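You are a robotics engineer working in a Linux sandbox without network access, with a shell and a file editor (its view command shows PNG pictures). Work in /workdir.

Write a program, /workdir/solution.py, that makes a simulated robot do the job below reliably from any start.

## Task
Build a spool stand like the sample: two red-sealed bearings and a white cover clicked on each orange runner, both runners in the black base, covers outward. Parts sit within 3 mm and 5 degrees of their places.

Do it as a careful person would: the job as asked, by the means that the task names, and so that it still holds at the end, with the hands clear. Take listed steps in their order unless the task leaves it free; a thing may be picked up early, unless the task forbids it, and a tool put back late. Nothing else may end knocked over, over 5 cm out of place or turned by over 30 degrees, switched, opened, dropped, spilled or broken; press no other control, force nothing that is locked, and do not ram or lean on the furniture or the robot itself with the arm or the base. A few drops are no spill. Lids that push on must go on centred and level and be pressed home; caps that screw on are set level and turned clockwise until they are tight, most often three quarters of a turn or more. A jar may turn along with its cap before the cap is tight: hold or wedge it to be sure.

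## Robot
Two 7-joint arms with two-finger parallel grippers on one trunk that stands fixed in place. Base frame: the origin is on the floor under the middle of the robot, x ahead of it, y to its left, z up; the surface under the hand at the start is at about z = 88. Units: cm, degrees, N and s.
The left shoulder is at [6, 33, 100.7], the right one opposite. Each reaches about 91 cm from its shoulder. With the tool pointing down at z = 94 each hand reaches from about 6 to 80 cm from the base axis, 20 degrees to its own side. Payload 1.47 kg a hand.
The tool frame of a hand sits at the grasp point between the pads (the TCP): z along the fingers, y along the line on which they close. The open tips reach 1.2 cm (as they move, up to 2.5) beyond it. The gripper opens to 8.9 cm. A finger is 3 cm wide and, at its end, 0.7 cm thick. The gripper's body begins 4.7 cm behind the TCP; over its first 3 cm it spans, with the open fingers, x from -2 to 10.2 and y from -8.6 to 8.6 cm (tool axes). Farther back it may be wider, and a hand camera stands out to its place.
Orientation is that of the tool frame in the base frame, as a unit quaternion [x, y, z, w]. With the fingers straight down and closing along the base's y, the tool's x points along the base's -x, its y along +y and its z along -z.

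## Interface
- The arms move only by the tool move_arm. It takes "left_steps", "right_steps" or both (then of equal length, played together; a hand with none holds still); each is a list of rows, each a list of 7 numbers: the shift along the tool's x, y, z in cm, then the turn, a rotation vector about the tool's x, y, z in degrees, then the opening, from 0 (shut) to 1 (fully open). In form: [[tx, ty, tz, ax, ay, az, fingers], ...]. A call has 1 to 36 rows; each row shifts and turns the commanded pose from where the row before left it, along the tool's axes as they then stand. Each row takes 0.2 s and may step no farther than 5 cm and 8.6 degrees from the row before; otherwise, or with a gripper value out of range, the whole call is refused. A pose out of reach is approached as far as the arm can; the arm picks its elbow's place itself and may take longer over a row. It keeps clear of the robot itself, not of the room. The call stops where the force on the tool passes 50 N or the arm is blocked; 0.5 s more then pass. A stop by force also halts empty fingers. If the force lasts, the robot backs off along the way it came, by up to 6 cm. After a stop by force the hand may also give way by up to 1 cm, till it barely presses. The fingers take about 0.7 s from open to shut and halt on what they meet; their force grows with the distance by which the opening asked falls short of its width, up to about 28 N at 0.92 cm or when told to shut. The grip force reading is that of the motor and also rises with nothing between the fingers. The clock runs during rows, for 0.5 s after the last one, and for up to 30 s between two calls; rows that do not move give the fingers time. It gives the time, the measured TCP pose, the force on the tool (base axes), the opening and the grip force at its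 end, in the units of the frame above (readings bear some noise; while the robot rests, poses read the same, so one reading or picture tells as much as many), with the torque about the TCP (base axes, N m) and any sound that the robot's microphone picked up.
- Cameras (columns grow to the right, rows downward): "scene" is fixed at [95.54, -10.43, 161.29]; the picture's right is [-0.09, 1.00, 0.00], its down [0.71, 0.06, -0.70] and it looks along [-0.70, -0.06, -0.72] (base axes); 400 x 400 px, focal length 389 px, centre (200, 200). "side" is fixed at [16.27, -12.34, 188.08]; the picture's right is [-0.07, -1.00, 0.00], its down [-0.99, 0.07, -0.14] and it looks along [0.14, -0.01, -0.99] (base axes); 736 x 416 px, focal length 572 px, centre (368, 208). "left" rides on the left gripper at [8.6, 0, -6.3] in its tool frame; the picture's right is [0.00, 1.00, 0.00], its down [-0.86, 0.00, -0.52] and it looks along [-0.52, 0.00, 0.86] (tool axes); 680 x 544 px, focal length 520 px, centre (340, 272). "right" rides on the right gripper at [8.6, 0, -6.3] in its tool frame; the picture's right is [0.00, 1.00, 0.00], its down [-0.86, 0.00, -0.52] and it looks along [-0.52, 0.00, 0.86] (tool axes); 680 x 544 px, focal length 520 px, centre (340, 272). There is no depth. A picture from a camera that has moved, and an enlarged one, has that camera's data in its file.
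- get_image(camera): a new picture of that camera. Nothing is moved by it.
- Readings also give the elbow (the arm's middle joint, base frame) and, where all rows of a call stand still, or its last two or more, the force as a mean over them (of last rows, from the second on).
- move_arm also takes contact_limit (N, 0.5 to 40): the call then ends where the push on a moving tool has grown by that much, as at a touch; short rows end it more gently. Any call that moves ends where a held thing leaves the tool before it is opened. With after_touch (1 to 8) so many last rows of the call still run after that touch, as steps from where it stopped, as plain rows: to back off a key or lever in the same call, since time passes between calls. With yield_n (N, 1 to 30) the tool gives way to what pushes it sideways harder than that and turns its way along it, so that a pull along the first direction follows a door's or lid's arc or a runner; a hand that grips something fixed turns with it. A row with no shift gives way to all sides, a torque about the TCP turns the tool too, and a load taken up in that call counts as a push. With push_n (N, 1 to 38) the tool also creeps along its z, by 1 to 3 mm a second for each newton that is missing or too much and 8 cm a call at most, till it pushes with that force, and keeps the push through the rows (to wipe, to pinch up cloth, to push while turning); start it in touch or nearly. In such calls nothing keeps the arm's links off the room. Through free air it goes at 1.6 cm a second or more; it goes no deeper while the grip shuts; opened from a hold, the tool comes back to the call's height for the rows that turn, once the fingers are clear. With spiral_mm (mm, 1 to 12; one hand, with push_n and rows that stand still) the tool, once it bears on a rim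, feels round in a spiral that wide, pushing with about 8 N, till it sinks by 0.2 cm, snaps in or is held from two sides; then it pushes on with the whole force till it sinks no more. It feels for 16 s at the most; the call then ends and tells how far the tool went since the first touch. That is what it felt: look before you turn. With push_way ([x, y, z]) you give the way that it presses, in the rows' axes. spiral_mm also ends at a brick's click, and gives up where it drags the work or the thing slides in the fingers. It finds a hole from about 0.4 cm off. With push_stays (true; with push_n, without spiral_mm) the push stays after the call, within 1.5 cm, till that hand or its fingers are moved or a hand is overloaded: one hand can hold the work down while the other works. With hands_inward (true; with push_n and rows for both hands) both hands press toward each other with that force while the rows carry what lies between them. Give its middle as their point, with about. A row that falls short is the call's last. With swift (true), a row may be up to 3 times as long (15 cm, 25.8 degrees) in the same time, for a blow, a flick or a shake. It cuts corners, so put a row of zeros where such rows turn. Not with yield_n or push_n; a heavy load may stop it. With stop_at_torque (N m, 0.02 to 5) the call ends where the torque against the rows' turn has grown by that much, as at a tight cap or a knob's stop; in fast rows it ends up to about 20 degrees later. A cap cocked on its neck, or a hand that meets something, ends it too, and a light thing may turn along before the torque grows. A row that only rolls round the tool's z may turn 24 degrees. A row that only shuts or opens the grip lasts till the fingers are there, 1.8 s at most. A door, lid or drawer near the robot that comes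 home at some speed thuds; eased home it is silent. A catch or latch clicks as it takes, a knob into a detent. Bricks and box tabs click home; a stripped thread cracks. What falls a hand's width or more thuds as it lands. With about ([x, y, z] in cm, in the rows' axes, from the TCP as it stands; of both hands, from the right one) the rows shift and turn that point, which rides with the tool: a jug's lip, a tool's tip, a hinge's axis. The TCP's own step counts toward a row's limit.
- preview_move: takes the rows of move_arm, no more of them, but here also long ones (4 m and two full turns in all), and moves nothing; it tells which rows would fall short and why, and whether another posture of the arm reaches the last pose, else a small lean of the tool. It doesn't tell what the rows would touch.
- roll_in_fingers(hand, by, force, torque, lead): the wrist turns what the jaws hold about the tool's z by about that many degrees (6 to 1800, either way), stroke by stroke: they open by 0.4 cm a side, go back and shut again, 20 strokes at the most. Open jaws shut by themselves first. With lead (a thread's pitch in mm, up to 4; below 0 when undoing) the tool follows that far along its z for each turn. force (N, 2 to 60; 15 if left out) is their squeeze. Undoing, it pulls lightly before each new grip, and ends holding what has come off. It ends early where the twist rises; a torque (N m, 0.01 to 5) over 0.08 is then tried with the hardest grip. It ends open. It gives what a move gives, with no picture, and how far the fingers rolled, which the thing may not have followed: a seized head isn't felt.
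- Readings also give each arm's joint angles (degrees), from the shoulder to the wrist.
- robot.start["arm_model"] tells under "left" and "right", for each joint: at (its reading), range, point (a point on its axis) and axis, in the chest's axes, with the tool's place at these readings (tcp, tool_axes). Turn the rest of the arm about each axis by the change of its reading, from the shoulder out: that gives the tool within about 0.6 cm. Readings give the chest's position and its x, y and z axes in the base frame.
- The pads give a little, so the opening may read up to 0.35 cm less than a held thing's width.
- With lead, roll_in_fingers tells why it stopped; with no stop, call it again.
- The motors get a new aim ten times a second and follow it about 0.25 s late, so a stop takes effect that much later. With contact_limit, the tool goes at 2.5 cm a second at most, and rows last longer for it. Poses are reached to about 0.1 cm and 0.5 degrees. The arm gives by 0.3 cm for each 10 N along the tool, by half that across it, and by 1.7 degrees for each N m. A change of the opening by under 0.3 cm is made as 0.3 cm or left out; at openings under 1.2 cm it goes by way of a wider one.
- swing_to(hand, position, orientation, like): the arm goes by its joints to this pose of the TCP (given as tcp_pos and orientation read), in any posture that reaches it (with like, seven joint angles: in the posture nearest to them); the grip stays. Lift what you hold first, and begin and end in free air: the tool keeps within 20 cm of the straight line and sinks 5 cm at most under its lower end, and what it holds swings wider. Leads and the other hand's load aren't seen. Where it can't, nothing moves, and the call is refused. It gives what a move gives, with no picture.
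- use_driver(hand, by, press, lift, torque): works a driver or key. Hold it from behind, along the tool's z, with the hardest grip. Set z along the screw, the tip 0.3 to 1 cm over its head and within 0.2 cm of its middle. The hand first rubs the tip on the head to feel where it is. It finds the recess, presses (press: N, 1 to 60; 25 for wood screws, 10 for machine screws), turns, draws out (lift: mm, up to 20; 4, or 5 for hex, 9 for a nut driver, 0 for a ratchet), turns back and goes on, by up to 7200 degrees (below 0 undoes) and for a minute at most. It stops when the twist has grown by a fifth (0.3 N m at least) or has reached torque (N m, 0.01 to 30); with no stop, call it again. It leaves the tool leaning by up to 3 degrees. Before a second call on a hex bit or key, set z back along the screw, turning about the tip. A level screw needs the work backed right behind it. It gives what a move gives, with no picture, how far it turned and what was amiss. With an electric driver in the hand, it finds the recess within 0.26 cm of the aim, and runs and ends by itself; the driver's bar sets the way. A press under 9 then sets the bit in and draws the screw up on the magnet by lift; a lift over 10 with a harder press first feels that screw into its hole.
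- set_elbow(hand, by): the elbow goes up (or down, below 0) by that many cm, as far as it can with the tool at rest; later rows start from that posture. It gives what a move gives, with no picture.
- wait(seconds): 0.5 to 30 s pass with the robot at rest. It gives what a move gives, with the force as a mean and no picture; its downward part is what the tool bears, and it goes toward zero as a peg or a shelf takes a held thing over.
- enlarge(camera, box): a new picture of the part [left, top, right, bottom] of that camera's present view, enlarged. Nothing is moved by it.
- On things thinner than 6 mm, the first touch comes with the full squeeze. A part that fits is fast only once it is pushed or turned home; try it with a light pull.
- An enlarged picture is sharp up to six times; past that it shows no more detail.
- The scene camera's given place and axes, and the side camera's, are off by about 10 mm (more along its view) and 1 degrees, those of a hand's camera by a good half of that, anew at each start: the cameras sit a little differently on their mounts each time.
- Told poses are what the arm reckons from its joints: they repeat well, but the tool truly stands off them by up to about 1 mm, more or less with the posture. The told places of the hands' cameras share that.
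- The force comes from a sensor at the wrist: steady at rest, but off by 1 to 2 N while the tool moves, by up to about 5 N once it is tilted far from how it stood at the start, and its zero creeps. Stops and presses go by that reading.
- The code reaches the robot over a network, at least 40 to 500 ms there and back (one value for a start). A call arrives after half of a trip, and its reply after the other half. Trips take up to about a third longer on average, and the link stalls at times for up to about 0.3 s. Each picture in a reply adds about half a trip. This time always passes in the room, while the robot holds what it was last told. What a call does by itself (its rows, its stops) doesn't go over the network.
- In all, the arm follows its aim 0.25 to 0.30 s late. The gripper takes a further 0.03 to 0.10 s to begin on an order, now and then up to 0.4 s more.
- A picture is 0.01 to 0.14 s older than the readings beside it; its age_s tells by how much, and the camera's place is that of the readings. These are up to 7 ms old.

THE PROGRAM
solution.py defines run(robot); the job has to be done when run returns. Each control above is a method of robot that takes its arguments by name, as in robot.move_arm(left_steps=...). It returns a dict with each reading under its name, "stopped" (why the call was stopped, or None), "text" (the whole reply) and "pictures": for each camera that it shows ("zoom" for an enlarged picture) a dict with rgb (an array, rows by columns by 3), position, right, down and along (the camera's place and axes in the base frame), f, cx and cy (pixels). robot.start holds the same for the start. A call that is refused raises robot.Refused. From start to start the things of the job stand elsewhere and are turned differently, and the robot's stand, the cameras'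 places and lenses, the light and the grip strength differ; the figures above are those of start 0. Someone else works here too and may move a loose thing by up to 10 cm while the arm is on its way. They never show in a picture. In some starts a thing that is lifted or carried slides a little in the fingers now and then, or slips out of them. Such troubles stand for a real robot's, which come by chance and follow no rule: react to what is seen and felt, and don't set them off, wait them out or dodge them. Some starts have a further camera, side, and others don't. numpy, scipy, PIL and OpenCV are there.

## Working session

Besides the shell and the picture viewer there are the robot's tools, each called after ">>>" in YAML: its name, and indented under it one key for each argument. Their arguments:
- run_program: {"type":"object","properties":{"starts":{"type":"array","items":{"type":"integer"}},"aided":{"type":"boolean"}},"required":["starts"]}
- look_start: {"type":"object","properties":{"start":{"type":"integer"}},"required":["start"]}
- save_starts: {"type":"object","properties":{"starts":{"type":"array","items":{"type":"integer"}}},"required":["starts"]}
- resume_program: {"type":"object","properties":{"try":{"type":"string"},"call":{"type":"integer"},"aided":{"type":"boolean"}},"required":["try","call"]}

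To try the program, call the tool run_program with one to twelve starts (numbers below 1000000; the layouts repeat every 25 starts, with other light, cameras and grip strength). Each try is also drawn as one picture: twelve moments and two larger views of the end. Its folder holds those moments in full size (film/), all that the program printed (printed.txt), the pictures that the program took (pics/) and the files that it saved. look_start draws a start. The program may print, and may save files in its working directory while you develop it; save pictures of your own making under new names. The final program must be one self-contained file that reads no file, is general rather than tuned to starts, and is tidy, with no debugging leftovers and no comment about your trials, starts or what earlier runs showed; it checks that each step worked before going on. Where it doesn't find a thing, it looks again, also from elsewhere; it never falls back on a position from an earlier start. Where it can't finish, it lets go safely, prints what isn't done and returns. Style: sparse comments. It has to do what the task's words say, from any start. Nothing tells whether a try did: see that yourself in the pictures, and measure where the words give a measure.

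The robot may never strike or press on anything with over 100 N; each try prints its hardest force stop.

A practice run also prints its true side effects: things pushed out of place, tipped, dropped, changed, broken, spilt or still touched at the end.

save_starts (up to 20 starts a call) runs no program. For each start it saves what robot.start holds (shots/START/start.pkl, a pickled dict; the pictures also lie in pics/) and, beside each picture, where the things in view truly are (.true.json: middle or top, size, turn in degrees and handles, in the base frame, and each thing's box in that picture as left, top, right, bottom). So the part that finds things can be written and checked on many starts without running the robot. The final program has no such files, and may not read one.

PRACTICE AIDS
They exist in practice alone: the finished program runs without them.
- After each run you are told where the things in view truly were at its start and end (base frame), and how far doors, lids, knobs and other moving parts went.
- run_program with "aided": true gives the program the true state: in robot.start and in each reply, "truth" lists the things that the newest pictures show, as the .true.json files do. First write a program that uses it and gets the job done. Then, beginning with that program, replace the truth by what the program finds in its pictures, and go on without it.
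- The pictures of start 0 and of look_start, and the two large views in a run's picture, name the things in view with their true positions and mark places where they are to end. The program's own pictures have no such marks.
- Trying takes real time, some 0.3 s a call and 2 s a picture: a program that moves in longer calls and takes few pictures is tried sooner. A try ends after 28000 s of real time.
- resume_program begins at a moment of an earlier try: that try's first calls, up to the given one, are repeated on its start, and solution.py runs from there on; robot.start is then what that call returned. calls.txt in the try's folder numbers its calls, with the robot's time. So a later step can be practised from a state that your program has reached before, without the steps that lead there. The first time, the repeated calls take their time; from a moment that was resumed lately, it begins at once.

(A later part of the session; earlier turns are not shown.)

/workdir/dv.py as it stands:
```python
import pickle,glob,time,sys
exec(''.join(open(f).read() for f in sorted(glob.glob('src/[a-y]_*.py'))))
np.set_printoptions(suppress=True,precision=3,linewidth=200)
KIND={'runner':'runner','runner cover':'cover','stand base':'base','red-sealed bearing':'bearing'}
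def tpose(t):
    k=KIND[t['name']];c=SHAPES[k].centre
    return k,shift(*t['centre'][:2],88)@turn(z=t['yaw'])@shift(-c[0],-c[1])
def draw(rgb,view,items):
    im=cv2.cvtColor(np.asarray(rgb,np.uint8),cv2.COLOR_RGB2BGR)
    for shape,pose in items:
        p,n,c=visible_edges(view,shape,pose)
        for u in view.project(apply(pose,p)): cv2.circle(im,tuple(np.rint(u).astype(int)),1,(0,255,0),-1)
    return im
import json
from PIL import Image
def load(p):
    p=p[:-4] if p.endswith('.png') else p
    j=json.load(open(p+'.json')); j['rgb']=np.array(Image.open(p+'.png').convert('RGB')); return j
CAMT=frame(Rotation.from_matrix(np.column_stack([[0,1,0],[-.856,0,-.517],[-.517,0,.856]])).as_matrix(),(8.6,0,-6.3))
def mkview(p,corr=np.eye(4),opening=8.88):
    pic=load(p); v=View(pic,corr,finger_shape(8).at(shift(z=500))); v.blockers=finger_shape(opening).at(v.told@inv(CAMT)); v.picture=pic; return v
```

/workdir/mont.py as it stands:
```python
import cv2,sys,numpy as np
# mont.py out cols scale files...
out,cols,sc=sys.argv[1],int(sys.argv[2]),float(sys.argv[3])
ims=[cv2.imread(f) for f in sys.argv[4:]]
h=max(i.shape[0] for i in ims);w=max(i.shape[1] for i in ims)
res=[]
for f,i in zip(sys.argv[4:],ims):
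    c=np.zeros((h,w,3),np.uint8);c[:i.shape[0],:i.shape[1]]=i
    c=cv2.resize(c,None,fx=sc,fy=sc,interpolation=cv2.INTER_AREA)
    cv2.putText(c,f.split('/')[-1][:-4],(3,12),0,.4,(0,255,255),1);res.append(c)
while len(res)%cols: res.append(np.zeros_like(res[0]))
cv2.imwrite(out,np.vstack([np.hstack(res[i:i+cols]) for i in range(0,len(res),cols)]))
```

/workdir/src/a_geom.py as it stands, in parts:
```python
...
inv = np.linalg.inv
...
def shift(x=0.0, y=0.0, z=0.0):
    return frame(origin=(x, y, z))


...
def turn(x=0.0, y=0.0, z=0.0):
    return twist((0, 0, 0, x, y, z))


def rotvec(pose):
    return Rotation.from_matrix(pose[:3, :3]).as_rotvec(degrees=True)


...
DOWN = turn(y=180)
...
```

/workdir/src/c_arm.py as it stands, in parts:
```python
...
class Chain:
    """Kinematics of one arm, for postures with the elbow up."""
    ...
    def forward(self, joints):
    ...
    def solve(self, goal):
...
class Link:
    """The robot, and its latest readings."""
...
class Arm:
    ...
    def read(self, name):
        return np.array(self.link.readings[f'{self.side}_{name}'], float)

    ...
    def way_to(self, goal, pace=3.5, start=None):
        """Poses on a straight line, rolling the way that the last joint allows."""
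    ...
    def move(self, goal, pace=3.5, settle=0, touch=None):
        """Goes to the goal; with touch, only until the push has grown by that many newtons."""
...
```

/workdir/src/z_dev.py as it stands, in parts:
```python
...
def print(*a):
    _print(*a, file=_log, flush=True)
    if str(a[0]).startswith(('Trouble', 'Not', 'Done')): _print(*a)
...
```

```bash
cd /workdir && cat > lg.sh <<'E'
#!/bin/bash
# lg.sh run pattern before after [occurrence]
f=$(ls -d /workdir/runs/$1*/ | tail -1)log.txt
n=$(grep -n -- "$2" $f | sed -n "${5:-1}p" | cut -d: -f1)
sed -n "$((n>$3?n-$3:1)),$((n+$4))p" $f | sed 's/move_ //; s/  */ /g; s/; the commanded.*//; s/ F\[[-0-1., ]*\]//' | cut -c1-${W:-160}
E
chmod +x lg.sh; ./lg.sh 010_start0 "Not fin" 12 0; echo; ./lg.sh 010_start4 "Not fin" 10 0; echo; ./lg.sh 010_start2 "hand_over" 1 60 2
```

```text
 #29 61.1 r (29.97,-35.00,114.02 y0.0 t179.7) w1.5 j3=5 j7=-10 ez125 
 #30 64.1 l (29.89,35.03,113.89 y0.3 t179.7) F[-0.6, -0.4, 0.1] w8.84 j3=-2 j7=-3 ez126 
 #31 66.2 r (34.94,-27.98,93.93 y9.5 t179.6) F[0.0, 0.1, -0.3] w1.5 j3=15 j7=-8 ez128 
 #32 67.8 r (35.03,-27.97,91.76 y10.0 t179.7) F[-0.3, 0.0, 0.1] w1.5 j3=15 j7=-9 ez128 7 
 #33 71.5 r (35.06,-28.00,90.52 y10.0 t179.8) F[-0.1, 0.0, 0.4] w1.5 j3=15 j7=-9 ez128 3 TOUCH 
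 #34 72.7 r (35.01,-27.97,94.57 y10.0 t179.8) F[0.2, -0.2, -0.1] w1.5 j3=14 j7=-9 ez127 
 #35 74.1 r (35.02,-28.00,94.57 y10.0 t179.9) F[0.1, -0.2, 0.1] w8.84 j3=14 j7=-8 ez127 
 #36 78.4 r (30.89,-22.87,100.96 y-104.1 t179.4) w8.84 j3=35 j7=96 ez121 
 #38 81.6 r (25.85,-26.05,104.02 y-39.2 t179.8) F[0.1, -0.1, 0.2] w8.84 j3=16 j7=40 ez121 
 #40 84.7 r (26.65,-25.11,99.53 y21.0 t179.7) F[0.0, 0.0, 0.2] w8.84 j3=6 j7=-6 ez122 
 #42 87.7 r (25.95,-28.03,101.07 y81.2 t179.8) F[0.1, 0.0, 0.2] w8.84 j3=-9 j7=-57 ez120 
 #44 90.0 r (27.46,-27.36,101.79 y97.0 t179.7) F[0.2, -0.1, 0.1] w8.84 j3=-10 j7=-72 ez122 stopped in row 4 (right hand): the arm was blocked
Not finished: the right arm fell short: stopped in row 4 (right hand): the arm was blocked

 #28 69.9 l (29.89,35.06,113.88 y0.1 t179.6) F[0.4, -0.3, 0.2] w8.83 j3=9 j7=-14 ez125 
 #29 73.4 r (42.05,-16.08,94.09 y25.4 t179.9) w1.47 j3=18 j7=-4 ez130 
 #30 75.4 r (41.97,-16.04,91.66 y25.4 t179.9) F[0.2, 0.2, 0.2] w1.47 j3=18 j7=-4 ez130 7 
 #31 79.0 r (42.04,-16.03,90.55 y25.4 t180.0) F[0.2, -0.1, 0.2] w1.47 j3=19 j7=-3 ez130 3 TOUCH 
 #32 81.3 r (41.99,-15.95,94.52 y25.4 t179.9) F[0.4, -0.2, -0.1] w1.47 j3=18 j7=-4 ez130 
 #33 82.9 r (41.99,-15.96,94.52 y25.4 t179.9) F[0.2, 0.0, -0.2] w8.88 j3=18 j7=-4 ez130 
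 #34 87.8 r (36.50,-20.19,100.95 y-103.2 t179.8) F[0.0, 0.1, -0.2] w8.88 j3=29 j7=110 ez128 
 #36 91.7 r (31.49,-23.41,103.95 y-38.5 t179.8) F[0.4, 0.3, -0.2] w8.88 j3=12 j7=50 ez126 
 #38 95.2 r (32.23,-22.46,99.52 y21.9 t179.8) F[0.2, 0.0, 0.1] w8.88 j3=2 j7=-1 ez127 
 #40 99.6 r (32.02,-24.68,100.41 y58.9 t179.3) F[0.1, -0.2, -0.2] w8.88 j3=-3 j7=-38 ez126 stopped in row 7 (right hand): the arm was blocked (forearm on someth
Not finished: the right arm fell short: stopped in row 7 (right hand): the arm was blocked (forearm on something outside)

 fit#191 measure_hold (53.97,-3.87,95.44 y-179.9 t45.0) d[0. 0.01 0. ][-0.03 -0.04 0.02] s0.87 n178
 fit#192 hand_over (53.97,-4.10,95.59 y-179.9 t45.2) d[-0. 0.27 -0.06][ 0.19 0.28 -0.21] s0.75 n175
 #193 328.8 r (54.61,-8.75,102.29 y0.2 t135.2) F[-0.6, -0.3, 0.1] w4.67 j3=20 j7=-12 ez129 
 #194 331.4 r (54.64,-5.60,99.14 y0.2 t135.2) F[-0.8, -0.4, 0.4] w4.67 j3=22 j7=-12 ez129 7 
 #195 337.1 r (54.66,-5.65,99.13 y0.2 t135.3) F[0.0, -2.2, -0.9] w2.73 j3=22 j7=-12 ez129 
 #196 338.2 l (49.81,-3.56,98.72 y0.4 t134.6) F[-0.7, 0.4, -0.1] w5.6 j3=103 j7=-16 ez128 
 #197 340.0 l (49.74,2.09,104.38 y0.4 t134.6) F[-0.8, -0.2, -0.1] w5.6 j3=80 j7=-12 ez129 
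 #198 343.3 l (30.07,35.12,113.95 y-0.3 t179.7) F[-0.1, -0.3, 0.2] w5.6 j3=24 j7=-33 ez123 
 fit#199 measure_hold (53.96,-3.91,95.60 y179.8 t45.3) d[ 0.01 -0.07 0.09][ 0.03 -0.37 -0.13] s0.66 n110
 fit#199 measure_hold (53.96,-3.91,95.60 y179.8 t45.2) d[-0.79 -0.07 0.09][-0.02 -0.4 -0.12] s0.67 n111
> mount R base(53.22,-18.94,88.00 y178.8 t0.0) slot 1
 #200 347.7 r (51.63,-27.43,99.78 y-0.6 t179.7) F[0.2, -0.3, -0.9] w2.73 j3=16 j7=7 ez130 
 fit#201 sight (52.96,-18.98,87.95 y178.9 t0.0) d[ 0.26 0.04 -0.05][0. 0. 0.08] s0.70 n333
 fit#202 measure_hold (50.91,-28.66,96.09 y179.1 t90.0) d[-0.01 -0.02 0.04][-0.25 0.12 0.27] s0.79 n132
 #203 350.8 r (53.73,-16.72,95.19 y-0.8 t179.9) F[0.2, -0.4, -1.2] w2.73 j3=21 j7=22 ez129 
 fit#204 measure_hold (53.02,-17.98,91.52 y179.0 t89.8) d[-0. 0.02 -0.05][-0.01 0.04 0.12] s0.70 n119
 #205 352.8 r (53.67,-16.82,94.41 y-0.8 t179.3) F[0.4, -0.2, -0.7] w2.73 j3=21 j7=23 ez129 
 #206 354.1 r (53.67,-16.68,94.48 y-0.8 t179.8) F[0.0, -0.3, -1.0] w2.73 j3=21 j7=22 ez129 
 #207 355.4 r (53.66,-16.81,94.46 y-0.8 t179.8) F[0.4, -0.3, -0.8] w2.73 j3=21 j7=22 ez129 
 #208 359.0 r (53.71,-16.75,93.19 y-0.8 t179.4) F[0.4, -0.2, 0.6] w2.73 j3=21 j7=23 ez129 8 TOUCH 
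 gap 0.071
 #209 361.6 r (53.79,-16.73,93.19 y-0.8 t179.4) F[-0.1, -0.5, 0.7] w2.67 j3=21 j7=23 ez129 18 TOUCH 
 #210 362.6 r (53.68,-16.79,93.14 y-0.8 t179.4) F[0.2, -0.1, 0.2] w3.4 j3=21 j7=23 ez129 
 #211 363.7 r (53.63,-16.81,97.55 y-0.8 t179.4) F[0.4, -0.5, 0.0] w3.4 j3=21 j7=22 ez129 
 #212 365.2 r (51.34,-18.89,99.67 y-0.8 t179.4) w3.4 j3=20 j7=18 ez130 
 fit#213 sight (53.11,-18.99,88.08 y179.1 t0.0) d[-0.15 0.01 0.13][0. 0. 0.21] s0.77 n408
 fit#213 sits (53.09,-18.05,89.58 y179.0 t90.5) d[ 0.04 0. -0.02][ 0.45 -0.07 -0.68] s0.64 n186
> stand_up runner(44.78,13.67,88.07 y-108.6 t0.0)
> pick L runner(44.78,13.67,88.07 y-108.6 t0.0) grip(w4.05 lean0 x4.2)
 #214 370.0 l (30.10,35.09,113.95 y-0.3 t179.7) F[-0.2, -0.2, 0.3] w6.0 j3=24 j7=-33 ez123 
 #215 372.5 r (29.77,-35.00,113.94 y-0.2 t179.4) F[0.5, -0.6, 0.2] w3.4 j3=1 j7=-6 ez126 
 #216 375.4 l (45.53,11.79,100.17 y71.0 t179.8) F[-0.2, 0.0, 0.2] w6.0 j3=67 j7=55 ez115 
 fit#217 sight (44.77,13.73,88.05 y-108.5 t0.0) d[-0.06 -0.03 -0.02][0. 0. 0.08] s0.86 n209
 #218 377.0 l (45.52,11.81,100.18 y71.3 t179.8) F[-0.3, 0.0, 0.2] w5.2 j3=67 j7=55 ez115 
 #219 378.1 l (45.33,9.17,95.61 y71.8 t179.8) F[-0.1, 0.0, 0.3] w5.2 j3=72 j7=58 ez113 
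 #220 381.2 l (45.40,9.12,90.58 y71.7 t179.8) F[-0.2, -0.2, 0.4] w5.2 j3=77 j7=57 ez111 7 
 #221 386.8 l (45.40,9.13,90.59 y71.7 t179.8) F[0.0, 0.0, 0.8] w4.0 j3=77 j7=57 ez111 
 #222 388.1 l (45.39,9.18,93.02 y71.8 t179.8) F[-0.2, -0.1, -0.8] w4.0 j3=74 j7=57 ez112 
> hand_over L R (54.00,-4.00,95.50 y-155.0 t45.0) (-0.70,3.60,1.35 y0.0 t90.0) 
 fit#223 measure_hold (44.81,13.70,90.45 y-108.3 t0.6) d[ 0.1 0.06 -0.05][-0.59 -0.33 -0.12] s0.98 n186
 #224 389.7 l (45.28,9.11,97.99 y71.7 t179.8) F[0.0, -0.5, -0.9] w4.0 j3=70 j7=59 ez114 
 #225 392.6 l (50.11,-5.32,98.69 y25.3 t134.4) F[-1.2, 0.2, 0.1] w4.0 j3=79 j7=5 ez116 
 fit#226 measure_hold (54.03,-3.88,95.49 y-155.0 t45.1) d[-0.05 -0.07 0.07][ 0.02 -0.01 0.04] s0.91 n177
 #227 394.2 r (29.87,-34.96,113.92 y-0.2 t179.6) F[0.4, -0.1, 0.1] w4.67 j3=1 j7=-6 ez126 
 #228 399.5 r (57.70,-10.15,104.47 y-154.8 t135.2) F[-0.8, -0.3, 0.2] w4.67 j3=21 j7=161 ez125 
 fit#229 measure_hold (54.02,-3.88,95.48 y-155.0 t45.1) d[ 0. -0.01 -0. ][-0.11 0.01 0.01] s0.91 n178
 fit#230 hand_over (54.01,-4.12,95.61 y-154.8 t44.9) d[ 0.11 0.24 -0.05][-0.18 0.17 0.07] s0.87 n174
 #231 401.4 r (56.69,-8.17,102.18 y-155.0 t134.9) F[-0.8, -0.3, -0.3] w4.67 j3=21 j7=160 ez125 
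 #232 404.0 r (55.31,-5.19,99.15 y-155.1 t134.9) F[-0.7, -0.3, 0.2] w4.67 j3=25 j7=160 ez125 7 
 #233 409.7 r (55.34,-5.22,99.13 y-155.0 t135.0) F[-0.3, -1.4, -1.1] w2.73 j3=25 j7=160 ez125 
 #234 410.8 l (50.08,-5.28,98.72 y25.4 t134.3) F[-0.9, 0.0, 1.1] w5.6 j3=78 j7=5 ez116 
 #235 412.6 l (47.60,-0.15,104.27 y25.4 t134.3) w5.6 j3=65 j7=5 ez118 
 #236 415.7 l (30.12,35.01,114.02 y-0.3 t179.7) F[0.1, 0.2, 0.5] w5.6 j3=26 j7=-38 ez122 
 fit#237 measure_hold (54.03,-4.00,95.58 y-154.6 t45.5) d[-0.01 -0.07 0.01][0.41 0.23 0.5 ] s0.88 n168
> mount R base(53.11,-18.99,88.08 y179.1 t0.0) slot 2
 #238 417.0 r (55.33,-5.16,100.98 y-155.1 t135.1) F[-0.9, -0.3, -0.5] w2.73 j3=25 j7=161 ez126 
 #239 421.9 r (51.59,-27.39,100.92 y-0.8 t179.3) F[0.0, -0.5, -0.9] w2.73 j3=24 j7=7 ez130 
 #240 423.6 r (51.57,-27.40,99.90 y-0.9 t179.3) F[0.2, -0.3, -0.7] w2.73 j3=24 j7=7 ez130 7 
 fit#241 sight (53.12,-18.99,88.06 y179.1 t0.0) d[-0.01 0. -0.01][0. 0. 0.03] s0.50 n300
> search R base(53.11,-18.99,88.08 y179.1 t0.0)
 #242 428.2 r (48.90,-18.97,114.16 y-0.3 t149.0) F[0.3, -0.1, -0.8] w2.73 j3=29 j7=11 ez128 
 #244 430.6 r (43.04,-8.98,114.18 y-0.3 t149.1) F[0.5, 0.0, -0.7] w2.73 j3=39 j7=25 ez127 
```

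```bash
cd /workdir && for r in runs/010_*; do echo $r $(stat -c %y $r/solution.py $r/log.txt $r/film.png | cut -c12-19); done; ls runs/010_start4/film; python3 mont.py v/m.png 3 0.8 runs/010_start4/film/$(ls runs/010_start4/film | sed -n 12p) runs/010_start0/film/$(ls runs/010_start0/film | sed -n 12p) runs/010_start2/fit0241.jpg runs/010_start2/fit0201.jpg runs/010_start2/fit0202.jpg runs/010_start2/fit0213.jpg
```

```text
runs/010_start0 18:20:27 18:22:17 00:00:00
runs/010_start2 18:20:26 19:06:31 00:00:00
runs/010_start3 18:20:25 18:45:29 00:00:00
runs/010_start4 18:20:26 18:22:26 00:00:00
00_0s.png
01_6s.png
02_18s.png
03_23s.png
04_37s.png
05_45s.png
06_60s.png
07_67s.png
08_79s.png
09_88s.png
10_100s.png
11_100s.png
```

View /workdir/v/m.png

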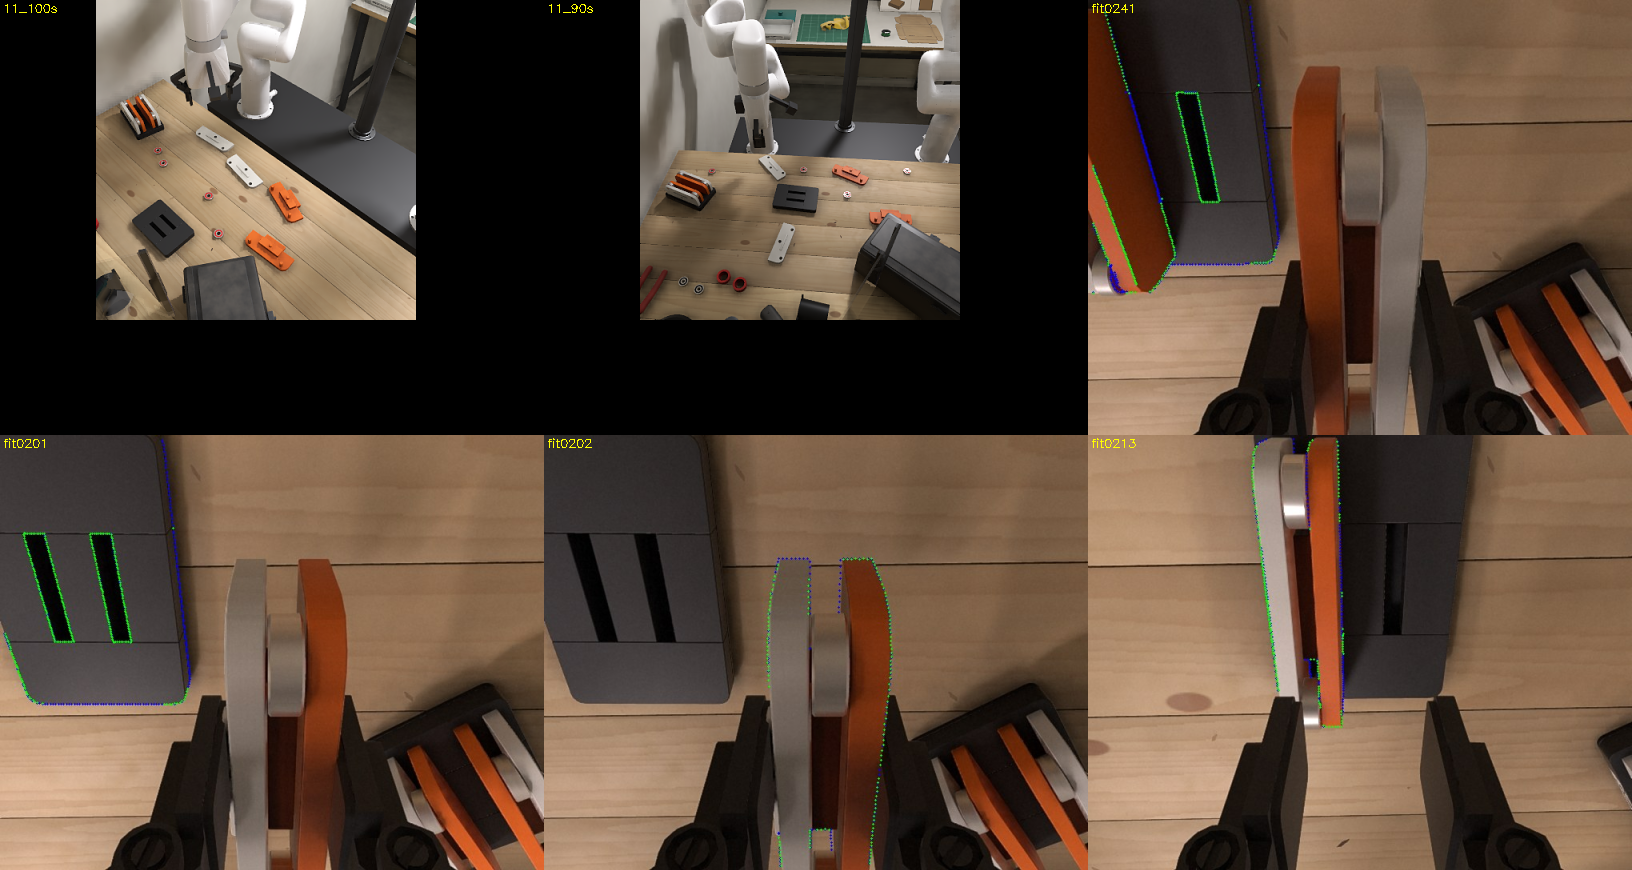

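```bash
cd /workdir && cat > solution.py <<'E'
def run(robot):
    s=robot.start
    print({k:v for k,v in s.items() if k.startswith('right') or k=='stopped'})
    for c in ('scene','side','left'):
        try: robot.get_image(camera=c)
        except Exception as e: print(e)
E
```

```text
(no output)
```

>>> resume_program:
  try: "runs/010_start4"
  call: 40

```text
start 4: the program ran to its end; ended at 101 s after 3 calls; force stops 0; side effects: none; picture: runs/011_start4/film.png
truly, at the start (base frame, cm): stand base middle [60.4, -9.8, 88.7], turned -90.0 degrees; runner middle [36.1, 5.4, 89.1], turned -111.0 degrees; red-sealed bearing middle [49.0, -24.6, 88.3], turned 96.0 degrees; red-sealed bearing middle [47.3, -29.0, 88.3], turned 169.0 degrees; runner middle [47.9, 10.6, 89.1], turned -86.0 degrees; red-sealed bearing middle [47.8, -8.9, 88.3], turned 117.0 degrees; red-sealed bearing middle [53.0, 0.1, 88.3], turned -50.0 degrees; runner cover middle [34.5, -21.7, 88.5], turned -84.0 degrees; runner cover middle [36.8, -8.2, 88.5], turned -99.0 degrees; spares case latch middle [60.6, 22.0, 96.5], slid to 0.0 (shut 0.0, open 2.6); spares case lid middle [66.6, 17.7, 97.7], turned to -0.0 degrees (shut 0.0, open 96.0); sample stand middle [43.4, -41.3, 90.8], turned -103.0 degrees; spares case middle [66.4, 17.9, 92.4], turned -125.0 degrees; printer door middle [79.3, 2.9, 105.3], turned to 57.1 degrees (shut 0.0, open 100.0)
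truly, at the end (base frame, cm): stand base middle [60.4, -9.8, 88.7], turned -90.0 degrees; runner middle [36.1, 5.4, 89.1], turned -111.0 degrees; red-sealed bearing middle [49.0, -24.6, 88.3], turned 96.0 degrees; red-sealed bearing middle [47.3, -29.0, 88.3], turned 169.0 degrees; runner middle [47.9, 10.6, 89.1], turned -86.0 degrees; red-sealed bearing middle [47.8, -8.9, 88.3], turned 117.0 degrees; red-sealed bearing middle [53.0, 0.1, 88.3], turned -50.0 degrees; runner cover middle [34.5, -21.7, 88.5], turned -84.0 degrees; runner cover middle [36.8, -8.2, 88.5], turned -99.0 degrees; sample stand middle [43.4, -41.3, 90.8], turned -103.0 degrees; blue plug middle [34.6, 49.9, 88.5], turned -90.0 degrees; spares case latch middle [60.6, 22.0, 96.5], slid to 0.0 (shut 0.0, open 2.6); printed pulley middle [69.5, -26.2, 88.5], turned -90.0 degrees; printed pulley middle [71.0, -22.0, 88.5], turned -90.0 degrees; ball bearing middle [71.3, -35.4, 88.3], turned -90.0 degrees; ball bearing middle [72.8, -31.2, 88.3], turned -90.0 degrees
truly, parts that move: spares case latch slides from 0 (shut) to 26 (open) mm: 0 at the start, 0 to 0 on the way, 0 at the end; spares case lid turns from 0 (shut) to 96 (open) degrees: -0 at the start, -0 to -0 on the way, -0 at the end; printer door turns from 0 (shut) to 100 (open) degrees: 57.1 at the start, 57.1 to 57.1 on the way, 57.1 at the end; left belt tension knob turns from 0 (shut) to 180 (open) degrees: 180 at the start, 180 to 180 on the way, 180 at the end; right belt tension knob turns from 0 (shut) to 180 (open) degrees: 180 at the start, 180 to 180 on the way, 180 at the end
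{'stopped': 'stopped in row 7 (right hand): the arm was blocked (forearm on something outside); the commanded pose is now the measured one', 'right_tcp_pos': [32.04, -24.7, 100.39], 'right_orientation': [0.871, 0.492, -0.006, 0.002], 'right_wrist_force': [0.1, -0.2, -0.2], 'right_wrist_torque': [0.02, 0.0, -0.01], 'right_grip_width': 8.88, 'right_gripper_force': 0.1, 'right_joint angles': [22.5, -40.8, -3.4, 145.4, -2.7, 76.0, -38.3], 'right_elbow': [-7.89, -39.1, 126.29], "right joints allow a turn about the tool's z of": [300.0, -220.0]}
```

```bash
cd /workdir && ls runs/011_start4/pics; python3 mont.py v/m.png 3 1 $(ls runs/011_start4/pics/*.png | tail -3); python3 -c "
import pickle
s=pickle.load(open('shots/4/start.pkl','rb')); print(s['arm_model']['right']['range']); print(s['arm_model']['right']['point'], s['right_joint angles']); print([k for k in s])"
```

```text
056_scene.json
056_scene.png
057_side.json
057_side.png
058_left.json
058_left.png
[[-175.0, 175.0], [-116.0, 118.0], [-175.0, 175.0], [-3.0, 181.0], [-175.0, 175.0], [-95.0, 178.0], [-175.0, 175.0]]
[[6.0, -33.0, 0.0], [6.0, -33.0, 0.0], [-2.37, -42.72, 26.34], [1.61, -40.11, 28.57], [28.85, -21.87, 41.14], [28.85, -21.87, 41.14], [35.05, -17.48, 31.44]] [49.3, -26.0, -14.5, 106.9, -6.4, 98.3, -144.7]
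['stopped', 'text', 'time', 'left_tcp_pos', 'left_orientation', 'left_wrist_force', 'left_wrist_torque', 'left_grip_width', 'left_gripper_force', 'left_joint angles', 'left_elbow', 'right_tcp_pos', 'right_orientation', 'right_wrist_force', 'right_wrist_torque', 'right_grip_width', 'right_gripper_force', 'right_joint angles', 'right_elbow', 'chest position', 'chest axes', 'pictures', 'arm_model']
```

View /workdir/v/m.png

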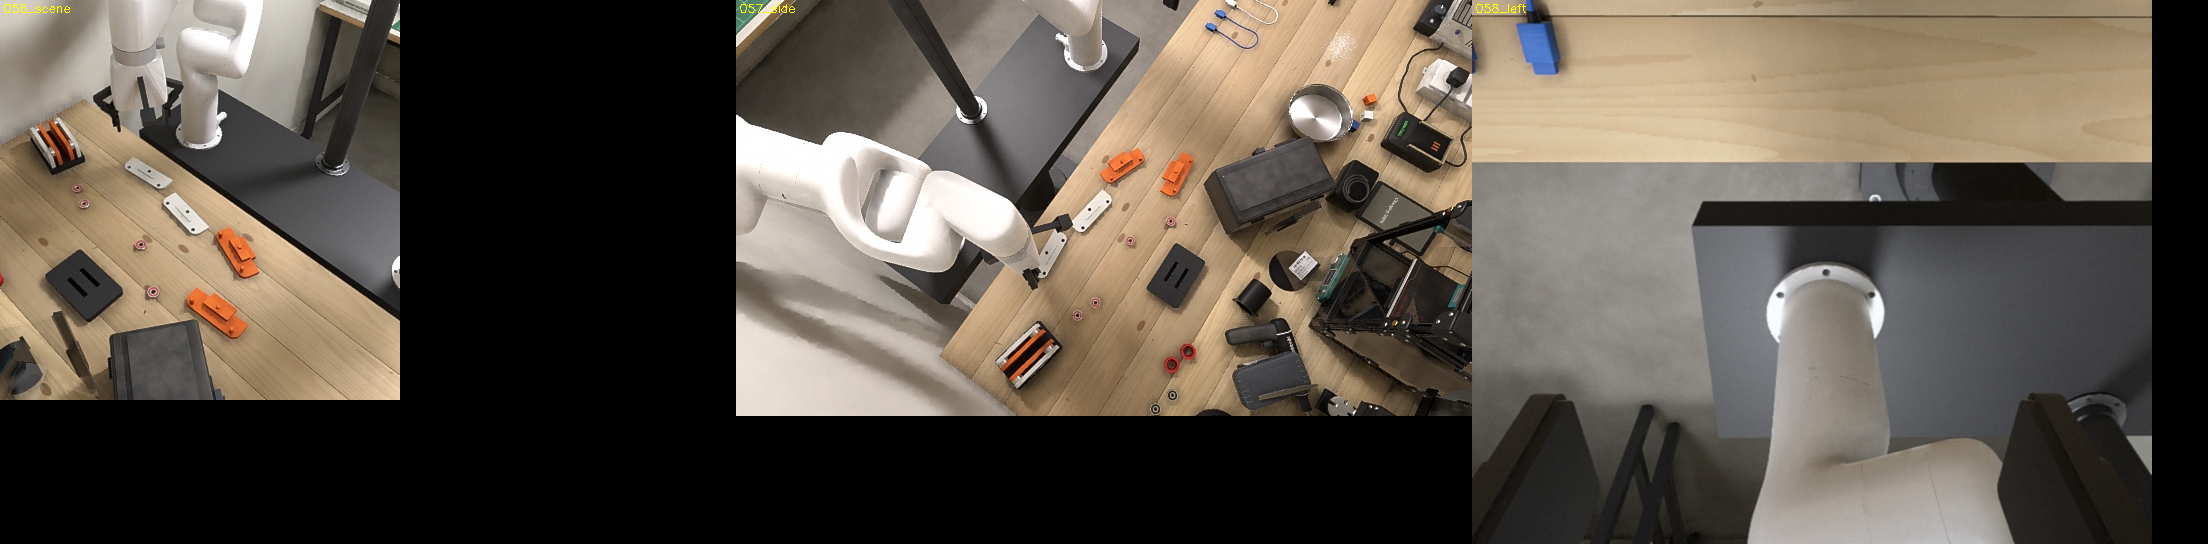

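```bash
cd /workdir && python3 - <<'E'
import json,glob
ref={'spares case latch':(60.6,22.0),'spares case lid':(66.6,17.7),'printed pulley':None,'blue plug':(34.7,49.9),'printer door':(79.3,2.9),'black fan duct':(76.6,-4.7),'steel parts dish':(68.5,41.5)}
for s in range(25):
    T={}
    for f in glob.glob(f'shots/{s}/pics/*.true.json'):
        for t in json.load(open(f))['things']: T[(t['name'],round(t['centre'][0]),round(t['centre'][1]))]=t
    off=[(round(t['centre'][0]-ref[t['name']][0]),round(t['centre'][1]-ref[t['name']][1])) for t in T.values() if ref.get(t['name'])]
    g=lambda n:' '.join(f"{k[1]},{k[2]}" for k in T if k[0]==n)
    print(s,off[:1],'B',g('stand base'),'| R',g('runner'),'| C',g('runner cover'),'| b',g('red-sealed bearing'),'| S',g('sample stand'))
E
./lg.sh 010_start3 "Trouble" 12 14 1; echo; ./lg.sh 010_start3 "Trouble" 7 8 4
```

```text
0 [(-5, -5)] B 40,-16 | R 30,0 45,10 | C 29,-25 55,-18 | b 32,-43 27,17 38,-2 29,-15 | S 41,-47
1 [] B 67,-10 | R 54,1 63,8 | C 54,-27 68,-28 | b 54,-9 82,-1 49,-15 69,8 | S 
2 [(0, 0)] B 53,-19 | R 34,20 45,13 | C 42,-4 58,-6 | b 34,-18 49,3 40,-18 39,3 | S 40,-39
3 [] B 70,-9 | R 55,-1 66,10 | C 72,-26 63,-23 | b 49,-12 77,-20 53,13 56,-27 | S 
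4 [(0, 0)] B 60,-10 | R 36,5 48,11 | C 34,-22 37,-8 | b 49,-25 47,-29 48,-9 53,0 | S 43,-41
5 [] B 80,-11 | R 56,0 63,14 | C 53,-32 72,-24 | b 55,9 70,-16 65,-1 57,-13 | S 
6 [(0, 0)] B 49,-8 | R 34,14 45,10 | C 34,-9 48,-23 | b 49,23 33,-18 39,-29 34,2 | S 45,-40
7 [] B 77,-12 | R 54,-9 64,-6 | C 55,-22 64,-33 | b 64,-21 67,-16 56,16 66,13 | S 
8 [] B 68,-8 | R 56,10 69,11 | C 57,-21 76,-23 | b 56,-4 66,-22 68,-34 55,-10 | S 
9 [(0, 0)] B 51,-6 | R 35,16 48,14 | C 34,-25 45,-25 | b 37,-10 39,-4 38,1 57,-19 | S 47,-42
10 [] B 68,-7 | R 80,-4 58,2 | C 54,-26 62,-22 | b 70,-20 64,18 57,-8 52,-15 | S 
11 [] B 65,-12 | R 49,12 51,-1 | C 50,-30 67,-28 | b 60,8 66,5 52,-15 74,-12 | S 
12 [] B 77,-16 | R 54,10 64,5 | C 55,-16 59,-30 | b 58,-7 51,-6 71,-32 64,-6 | S 
13 [] B 69,-8 | R 53,11 67,7 | C 56,-24 69,-23 | b 58,-7 57,-1 55,-15 49,-10 | S 63,-38
14 [(0, 0)] B 59,-8 | R 37,-1 48,1 | C 33,-28 57,-21 | b 30,12 42,-31 45,-19 50,-10 | S 50,-38
15 [] B 71,-18 | R 49,-2 60,0 | C 50,-34 61,-33 | b 57,-10 51,-21 65,-7 66,-31 | S 
16 [(0, 0)] B 55,-6 | R 35,8 47,15 | C 40,-27 49,-18 | b 45,-4 39,-8 38,-17 33,-11 | S 43,-42
17 [(0, 0)] B 46,-5 | R 34,11 49,15 | C 40,-22 57,-22 | b 57,-1 51,4 32,-21 34,-12 | S 48,-37
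18 [(0, 0)] B 48,-10 | R 34,6 50,8 | C 38,-21 50,-26 | b 64,-7 37,17 43,2 56,-7 | S 50,-42
19 [(0, 0)] B 54,-12 | R 35,20 49,12 | C 36,-18 52,-23 | b 49,2 33,-8 37,-3 41,2 | S 46,-41
20 [] B 70,-14 | R 52,22 60,9 | C 50,-26 57,-24 | b 61,-2 52,4 55,-2 67,-26 | S 53,-41
21 [] B 81,-6 | R 56,11 65,8 | C 58,-14 65,-24 | b 54,-21 51,-6 65,-6 69,-15 | S 61,-38
22 [(10, 0)] B 63,-5 | R 45,2 57,14 | C 65,-21 53,-22 | b 42,-17 41,-29 44,-8 42,12 | S 51,-42
23 [(15, -5)] B 71,-30 | R 50,-3 63,3 | C 66,-14 55,-31 | b 55,-14 56,16 57,-8 58,-25 | S 60,-45
24 [] B 72,-10 | R 56,14 67,9 | C 56,-28 72,-25 | b 61,-3 62,-12 51,-19 65,-18 | S 
 #42 105.2 r (66.24,-24.39,103.95 y134.5 t179.8) F[-0.2, -0.7, 0.1] w8.84 j3=27 j7=-119 ez124 
 cam [-0.35 -0.36 -0.09] [-0.67 -0.91 -0.17] table 87.93
> take_stock 
 edge 44.0 base(70.09,-9.31,88.00 y163.2 t0.0) runner(64.36,10.35,88.00 y-108.5 t0.0) cover(72.14,-27.25,88.00 y-2.4 t0.0) runner(55.22,0.38,88.00 y179.5 t0.0) 
> pick R bearing(49.10,-12.13,88.00 y0.0 t0.0) grip(w2.20 lean0 x0.0)
 #44 116.4 r (66.24,-24.39,103.95 y134.5 t179.8) F[-0.3, -0.8, 0.2] w3.28 j3=27 j7=-119 ez124 
 #45 120.6 r (47.72,-12.91,95.86 y30.3 t179.8) F[-0.1, -0.3, 0.2] w3.28 j3=25 j7=-5 ez130 
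 fit#46 sight (49.19,-11.96,88.04 y0.0 t0.0) d[0.09 0.17 0.04][0. 0. 0.] s1.00 n107
 #47 122.2 r (49.23,-11.93,95.72 y29.8 t179.8) F[0.1, -0.3, 0.5] w3.32 j3=25 j7=-2 ez130 
 #48 125.5 r (49.22,-11.97,90.63 y29.8 t179.8) F[0.0, -0.4, 0.3] w3.28 j3=25 j7=-1 ez129 7 
 #49 127.0 r (49.22,-11.97,90.64 y30.3 t179.8) F[0.1, -0.3, 0.3] w1.01 j3=25 j7=-2 ez129 
 #50 128.2 r (49.22,-11.97,90.64 y30.3 t179.8) F[-0.1, -0.2, 0.5] w3.19 j3=25 j7=-2 ez129 
Trouble: the fingers shut to 1.0 cm on a bearing of 2.2 cm
> pick R bearing(49.19,-11.96,88.04 y0.0 t0.0) grip(w2.20 lean0 x0.0)
 #51 129.7 r (49.22,-11.97,90.64 y30.3 t179.8) F[0.0, -0.3, 0.5] w3.19 j3=25 j7=-2 ez129 
 #52 130.8 r (49.21,-12.06,93.92 y30.3 t179.8) F[0.2, -0.6, 0.4] w3.19 j3=25 j7=-3 ez130 
 #53 132.3 r (47.88,-12.64,95.89 y29.8 t179.7) F[0.0, -0.5, 0.2] w3.19 j3=25 j7=-4 ez130 
 fit#54 sight (49.19,-11.96,88.04 y0.0 t0.0) d[0. 0. 0.][0. 0. 0.] s0.00 n0
Trouble: a bearing has moved
> pick R bearing(53.17,13.11,88.00 y0.0 t0.0) grip(w2.20 lean0 x0.0)
 #55 136.1 r (52.13,12.08,95.81 y45.0 t180.0) F[-0.3, -0.6, 0.4] w3.19 j3=28 j7=8 ez120 
 fit#56 sight (53.30,13.24,88.01 y0.0 t0.0) d[0.13 0.12 0.01][0. 0. 0.] s1.00 n107
 #57 137.9 r (53.32,13.23,95.67 y44.9 t179.9) F[-0.1, -0.4, 0.5] w3.19 j3=28 j7=8 ez118 
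 #58 141.2 r (53.31,13.22,90.55 y44.9 t180.0) F[-0.2, -0.7, 0.6] w3.19 j3=27 j7=9 ez118 7 
 #59 142.7 r (53.31,13.23,90.59 y44.9 t180.0) F[-0.1, -0.7, 0.8] w2.16 j3=27 j7=9 ez118 
 #60 144.2 r (53.28,13.23,93.09 y45.0 t179.9) F[-0.2, -0.9, -0.1] w2.16 j3=27 j7=8 ez118 
> mount R runner(55.22,0.38,88.00 y179.5 t0.0) axle 1 

 #276 541.4 r (62.12,-11.87,99.58 y-16.9 t179.7) F[-0.9, -0.6, -0.2] w3.4 j3=-15 j7=34 ez125 
 fit#277 sight (63.71,-12.25,88.01 y163.0 t0.0) d[-0.13 -0.04 0.14][ 0. 0. -0.13] s0.71 n379
 fit#277 sits (63.97,-11.34,89.41 y163.0 t90.8) d[ 0.01 -0.1 -0.01][ 0.75 -0.03 0.16] s0.58 n161
> stand_up runner(55.42,0.48,88.00 y178.8 t0.0)
> pick L runner(55.42,0.48,88.00 y178.8 t0.0) grip(w4.05 lean0 x4.2)
 #278 546.4 l (30.03,34.87,114.05 y0.2 t179.6) F[-0.2, -0.1, 0.0] w5.96 j3=14 j7=-19 ez125 
 #279 550.4 r (37.63,-29.39,110.47 y-4.2 t179.5) F[-1.0, -0.6, -0.2] w3.4 j3=-14 j7=19 ez128 stopped in row 12 (right hand): the arm was blocked
Trouble: the right arm fell short: stopped in row 12 (right hand): the arm was blocked
> stand_up runner(55.42,0.48,88.00 y178.8 t0.0)
> pick L runner(55.42,0.48,88.00 y178.8 t0.0) grip(w4.05 lean0 x4.2)
 #280 553.6 r (35.26,-31.17,111.68 y-2.7 t179.5) F[-1.0, -0.8, -0.2] w3.4 j3=-14 j7=16 ez127 stopped in row 3 (right hand): the arm was blocked
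Trouble: the right arm fell short: stopped in row 3 (right hand): the arm was blocked
> stand_up runner(55.42,0.48,88.00 y178.8 t0.0)
> pick L runner(55.42,0.48,88.00 y178.8 t0.0) grip(w4.05 lean0 x4.2)
 #281 557.5 r (34.59,-31.38,111.65 y-2.1 t179.4) F[-1.1, -0.6, -0.2] w3.4 j3=-11 j7=14 ez127 stopped in row 2 (right hand): the arm was blocked
Trouble: the right arm fell short: stopped in row 2 (right hand): the arm was blocked
```

```bash
cd /workdir && grep -h "blocked" runs/010_start2/log.txt | grep '#' | cut -c1-200; cat > t7.py <<'E'
from dv import *
s=pickle.load(open('shots/4/start.pkl','rb')); ch=Chain(s,'right')
def ik(goal,j3):
    j=ch.solve(goal)
    for t in np.linspace(0,1,12):
        j[2]=t*j3
        for _ in range(8):
            pose,points,axes=ch.forward(j)
            miss=np.r_[goal[:3,3]-pose[:3,3],30*np.radians(rotvec(goal@inv(pose)))]
            sl=np.vstack([np.cross(axes,pose[:3,3]-points).T,30*axes.T]); sl[:,2]=0
            j+=np.degrees(sl.T@np.linalg.solve(sl@sl.T+0.5*np.eye(6),miss))
    return j
for p,yaw,j3,tag in [((32.02,-24.68,100.41),58.9,-3.4,'B4'),((27.46,-27.36,101.79),97,-10,'B0'),((25.95,-28.03,101.07),81,-9,'ok0'),((37.63,-29.39,110.47),-4,-14,'B3'),((35.26,-31.17,111.68),-3,-14,'B3'),((34.59,-31.38,111.65),-2,-11,'B3'),((32.23,-22.46,99.5),22,2,'ok4'),((29.77,-35,113.94),0,1,'park'),((30,-35,114),0,17,'park'),((44,-33,114),0,0,'park2')]:
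    j=ik(shift(*p)@turn(z=yaw+180)@DOWN,j3); _,P,A=ch.forward(j)
    print(tag,j.round(0),P[3].round(1),A[3].round(2),[round((P[3]+L*A[3]*np.sign(-A[3][1]))[1],1) for L in (8,12)])
E
python3 t7.py
```

```text
      #515 979.7 move_ r (52.52,-20.82,100.96 y-45.3 t167.3) F[0.0, 0.0, -0.8] w2.73 j3=85 j7=67 ez128  stopped in row 17 (right hand): the arm was blocked (hand on something outside); the commanded p
      #687 1347.5 move_ r (51.78,-25.86,101.01 y-9.2 t178.2) F[0.2, -0.2, -1.3] w2.73 j3=100 j7=31 ez129  stopped in row 21 (right hand): the arm was blocked (forearm on something outside); the comman
B4 [ 22. -41.  -3. 146.  -2.  76. -39.] [ -8.2 -39.1 126.2] [-0.33  0.94  0.04] [np.float64(-46.6), np.float64(-50.4)]
B0 [ 30. -54. -10. 149.  -8.  85. -72.] [-11.5 -44.1 122. ] [-0.4   0.9   0.14] [np.float64(-51.3), np.float64(-55.0)]
ok0 [ 28. -58.  -9. 152.  -8.  86. -57.] [-13.2 -44.1 120.6] [-0.39  0.91  0.13] [np.float64(-51.4), np.float64(-55.0)]
B3 [ 26. -32. -14. 122.  -7.  89.  19.] [ -3.3 -39.  128.3] [-0.25  0.96  0.13] [np.float64(-46.7), np.float64(-50.5)]
B3 [ 25. -36. -14. 123.  -8.  92.  16.] [ -5.4 -39.7 127.4] [-0.24  0.96  0.14] [np.float64(-47.4), np.float64(-51.3)]
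B3 [ 20. -37. -11. 124.  -7.  92.  13.] [ -6.3 -38.6 127.2] [-0.2   0.97  0.11] [np.float64(-46.4), np.float64(-50.3)]
ok4 [ 19. -39.   2. 146.   1.  73.  -1.] [ -7.6 -37.6 126.8] [-0.36  0.93 -0.02] [np.float64(-45.1), np.float64(-48.8)]
park [ -7. -43.   1. 124.   1.  99.  -6.] [-10.2 -31.  125.6] [ 0.1   0.99 -0.01] [np.float64(-39.0), np.float64(-42.9)]
park [-38. -46.  17. 124.  12. 101. -23.] [ -7.2 -21.  124.5] [ 0.42  0.88 -0.21] [np.float64(-28.0), np.float64(-31.5)]
park2 [ -0. -17.   0. 106.   0.  91.  -0.] [  2.3 -33.  130.2] [ 0.  1. -0.] [np.float64(-41.0), np.float64(-45.0)]
```

```bash
cd /workdir && cat src/a_*.py src/b_*.py src/c_*.py > solution.py && cat >> solution.py <<'E'
import pickle
def run(robot):
    link=Link(robot); L,R=Arm(link,'left'),Arm(link,'right'); rec=[]
    L.move(shift(30,35,114)@turn(z=180)@DOWN)
    def go(p,yaw,lean=np.eye(4)):
        g=shift(*p)@turn(z=yaw+180)@DOWN@lean; j0=R.read('joint angles'); way=R.way_to(g)
        try: R.move(g)
        except Trouble as t: print(t)
        rec.append((j0,way,R.read('joint angles'),R.read('elbow')))
    go((45,-25,110),0)
    r=robot.preview_move(right_steps=[[0,3,0,0,0,8,1]]*5); print({k:v for k,v in r.items() if k!='pictures'})
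    for p,yaw in [((45,-5,100),0),((45,-5,100),90),((45,-5,100),-80),((55,-15,100),-80),((38,0,100),20),((45,10,105),60),((50,-20,105),0)]: go(p,yaw)
    go((50,-10,104),0,turn(x=45)); go((50,-20,105),0)
    for by in (5,-1.5,-2,8):
        r=link('set_elbow',hand='right',by=by); print('elbow',by,r['time'],r['right_elbow'],r['right_joint angles'],r['right_tcp_pos'],r['stopped'])
    j=R.read('joint angles'); j[2]-=25; j[0]+=20
    r=link('swing_to',hand='right',position=list(r['right_tcp_pos']),orientation=list(r['right_orientation']),like=j.tolist()); print('swing',j,r['time'],r['right_elbow'],r['right_joint angles'],r['right_tcp_pos'],r['text'][:150])
    pickle.dump((robot.start['arm_model'],rec),open('rec.pkl','wb'))
E
```

```text
(no output)
```

>>> run_program:
  starts: [3]
  aided: true

```text
start 3: the program ran to its end; ended at 46 s after 17 calls; force stops 0; side effects: none; picture: runs/012_start3/film.png
truly, at the start (base frame, cm): stand base middle [70.1, -9.1, 88.7], turned -17.0 degrees; runner middle [55.2, -0.7, 89.1], turned 179.0 degrees; red-sealed bearing middle [49.2, -12.0, 88.3], turned 30.0 degrees; red-sealed bearing middle [76.6, -20.0, 88.3], turned 12.0 degrees; runner middle [65.6, 10.1, 89.1], turned -109.0 degrees; red-sealed bearing middle [53.2, 13.2, 88.3], turned -118.0 degrees; red-sealed bearing middle [56.0, -27.4, 88.3], turned 63.0 degrees; runner cover middle [72.4, -25.5, 88.5], turned -2.0 degrees; runner cover middle [62.7, -22.7, 88.5], turned -90.0 degrees
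truly, at the end (base frame, cm): stand base middle [70.1, -9.1, 88.7], turned -17.0 degrees; runner middle [55.2, -0.7, 89.1], turned 179.0 degrees; red-sealed bearing middle [49.2, -12.0, 88.3], turned 30.0 degrees; red-sealed bearing middle [76.6, -20.0, 88.3], turned 12.0 degrees; runner middle [65.6, 10.1, 89.1], turned -109.0 degrees; red-sealed bearing middle [53.2, 13.2, 88.3], turned -118.0 degrees; red-sealed bearing middle [56.0, -27.4, 88.3], turned 63.0 degrees; runner cover middle [72.4, -25.5, 88.5], turned -2.0 degrees; runner cover middle [62.7, -22.7, 88.5], turned -90.0 degrees; sample stand middle [72.5, -38.4, 90.8], turned -151.0 degrees; blue plug middle [54.7, 49.9, 88.5], turned -90.0 degrees; printed pulley middle [89.5, -26.2, 88.5], turned -90.0 degrees; printed pulley middle [91.0, -22.0, 88.5], turned -90.0 degrees
truly, parts that move: spares case latch slides from 0 (shut) to 26 (open) mm: 0 at the start, 0 to 0 on the way, 0 at the end; spares case lid turns from 0 (shut) to 96 (open) degrees: -0 at the start, -0 to -0 on the way, -0 at the end
{'stopped': None, 'text': 'every row is in reach', 'every row is in reach': '', 'truth': [{'name': 'stand base', 'centre': [70.1, -9.1, 88.7], 'size': [12.4, 8.0, 1.5], 'yaw': -17.0, 'tilt': 0, 'foot_top_z': [88.0, 89.5]}, {'name': 'runner', 'centre': [55.2, -0.7, 89.1], 'size': [11.2, 4.8, 2.2], 'yaw': 179.0, 'tilt': 0, 'foot_top_z': [88.0, 90.2]}, {'name': 'red-sealed bearing', 'centre': [49.2, -12.0, 88.3], 'size': [2.2, 2.2, 0.7], 'yaw': 30.0, 'tilt': 0, 'foot_top_z': [88.0, 88.7]}, {'name': 'red-sealed bearing', 'centre': [76.6, -20.0, 88.3], 'size': [2.2, 2.2, 0.7], 'yaw': 12.0, 'tilt': 0, 'foot_top_z': [88.0, 88.7]}, {'name': 'runner', 'centre': [65.6, 10.1, 89.1], 'size': [11.2, 4.8, 2.2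], 'yaw': -109.0, 'tilt': 0, 'foot_top_z': [88.0, 90.2]}, {'name': 'red-sealed bearing', 'centre': [53.2, 13.2, 88.3], 'size': [2.2, 2.2, 0.7], 'yaw': -118.0, 'tilt': 0, 'foot_top_z': [88.0, 88.7]}, {'name': 'red-sealed bearing', 'centre': [56.0, -27.4, 88.3], 'size': [2.2, 2.2, 0.7], 'yaw': 63.0, 'tilt': 0, 'foot_top_z': [88.0, 88.7]}, {'name': 'runner cover', 'centre': [72.4, -25.5, 88.5], 'size': [11.2, 3.7, 1.1], 'yaw': -2.0, 'tilt': 0, 'foot_top_z': [88.0, 89.1]}, {'name': 'runner cover', 'centre': [62.7, -22.7, 88.5], 'size': [11.2, 3.7, 1.1], 'yaw': -90.0, 'tilt': 0, 'foot_top_z': [88.0, 89.1]}, {'name': 'sample stand', 'centre': [72.5, -38.4, 90.8], 'size': [12.4, 8.0, 5.5], 'yaw': -151.0, 'tilt': 0, 'foot_top_z': [88.0, 93.5]}, {'name': 'blue plug', 'centre': [54.7, 49.9, 88.5], 'size': [1.6, 1.1, 3.3], 'yaw': -90.0, 'tilt': 90, 'foot_top_z': [88.0, 89.1]}]}
elbow 5 39.3 [8.91, -31.49, 130.32] [-0.8, -4.1, 16.6, 107.7, 1.1, 76.4, 15.7] [49.96, -19.99, 104.93] None
elbow -1.5 41.3 [7.59, -24.82, 129.29] [-64.3, -16.4, 71.9, 107.4, 16.0, 78.5, 3.6] [49.97, -20.01, 104.91] None
elbow -2 42.7 [7.4, -19.99, 127.42] [-73.3, -27.1, 74.2, 106.6, 26.4, 82.2, -4.6] [49.98, -20.02, 104.97] None
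elbow 8 44.1 [7.99, -27.48, 129.88] [-54.8, -10.7, 65.8, 107.6, 10.0, 77.0, 8.5] [50.04, -19.98, 104.95] None
swing [-34.8 -10.7  40.8 107.6  10.   77.    8.5] 45.7 [8.59, -30.22, 130.22] [-31.6, -5.7, 45.7, 107.7, 4.2, 76.3, 13.2] [50.09, -20.02, 104.93] time: 45.7
left_tcp_pos: [29.98, 35.01, 114.09]
left_orientation: [1.0, 0.002, 0.001, 0.001]
left_wrist_force: [-0.2, 0.0, -0.2]
left_wrist_torque: [0
```

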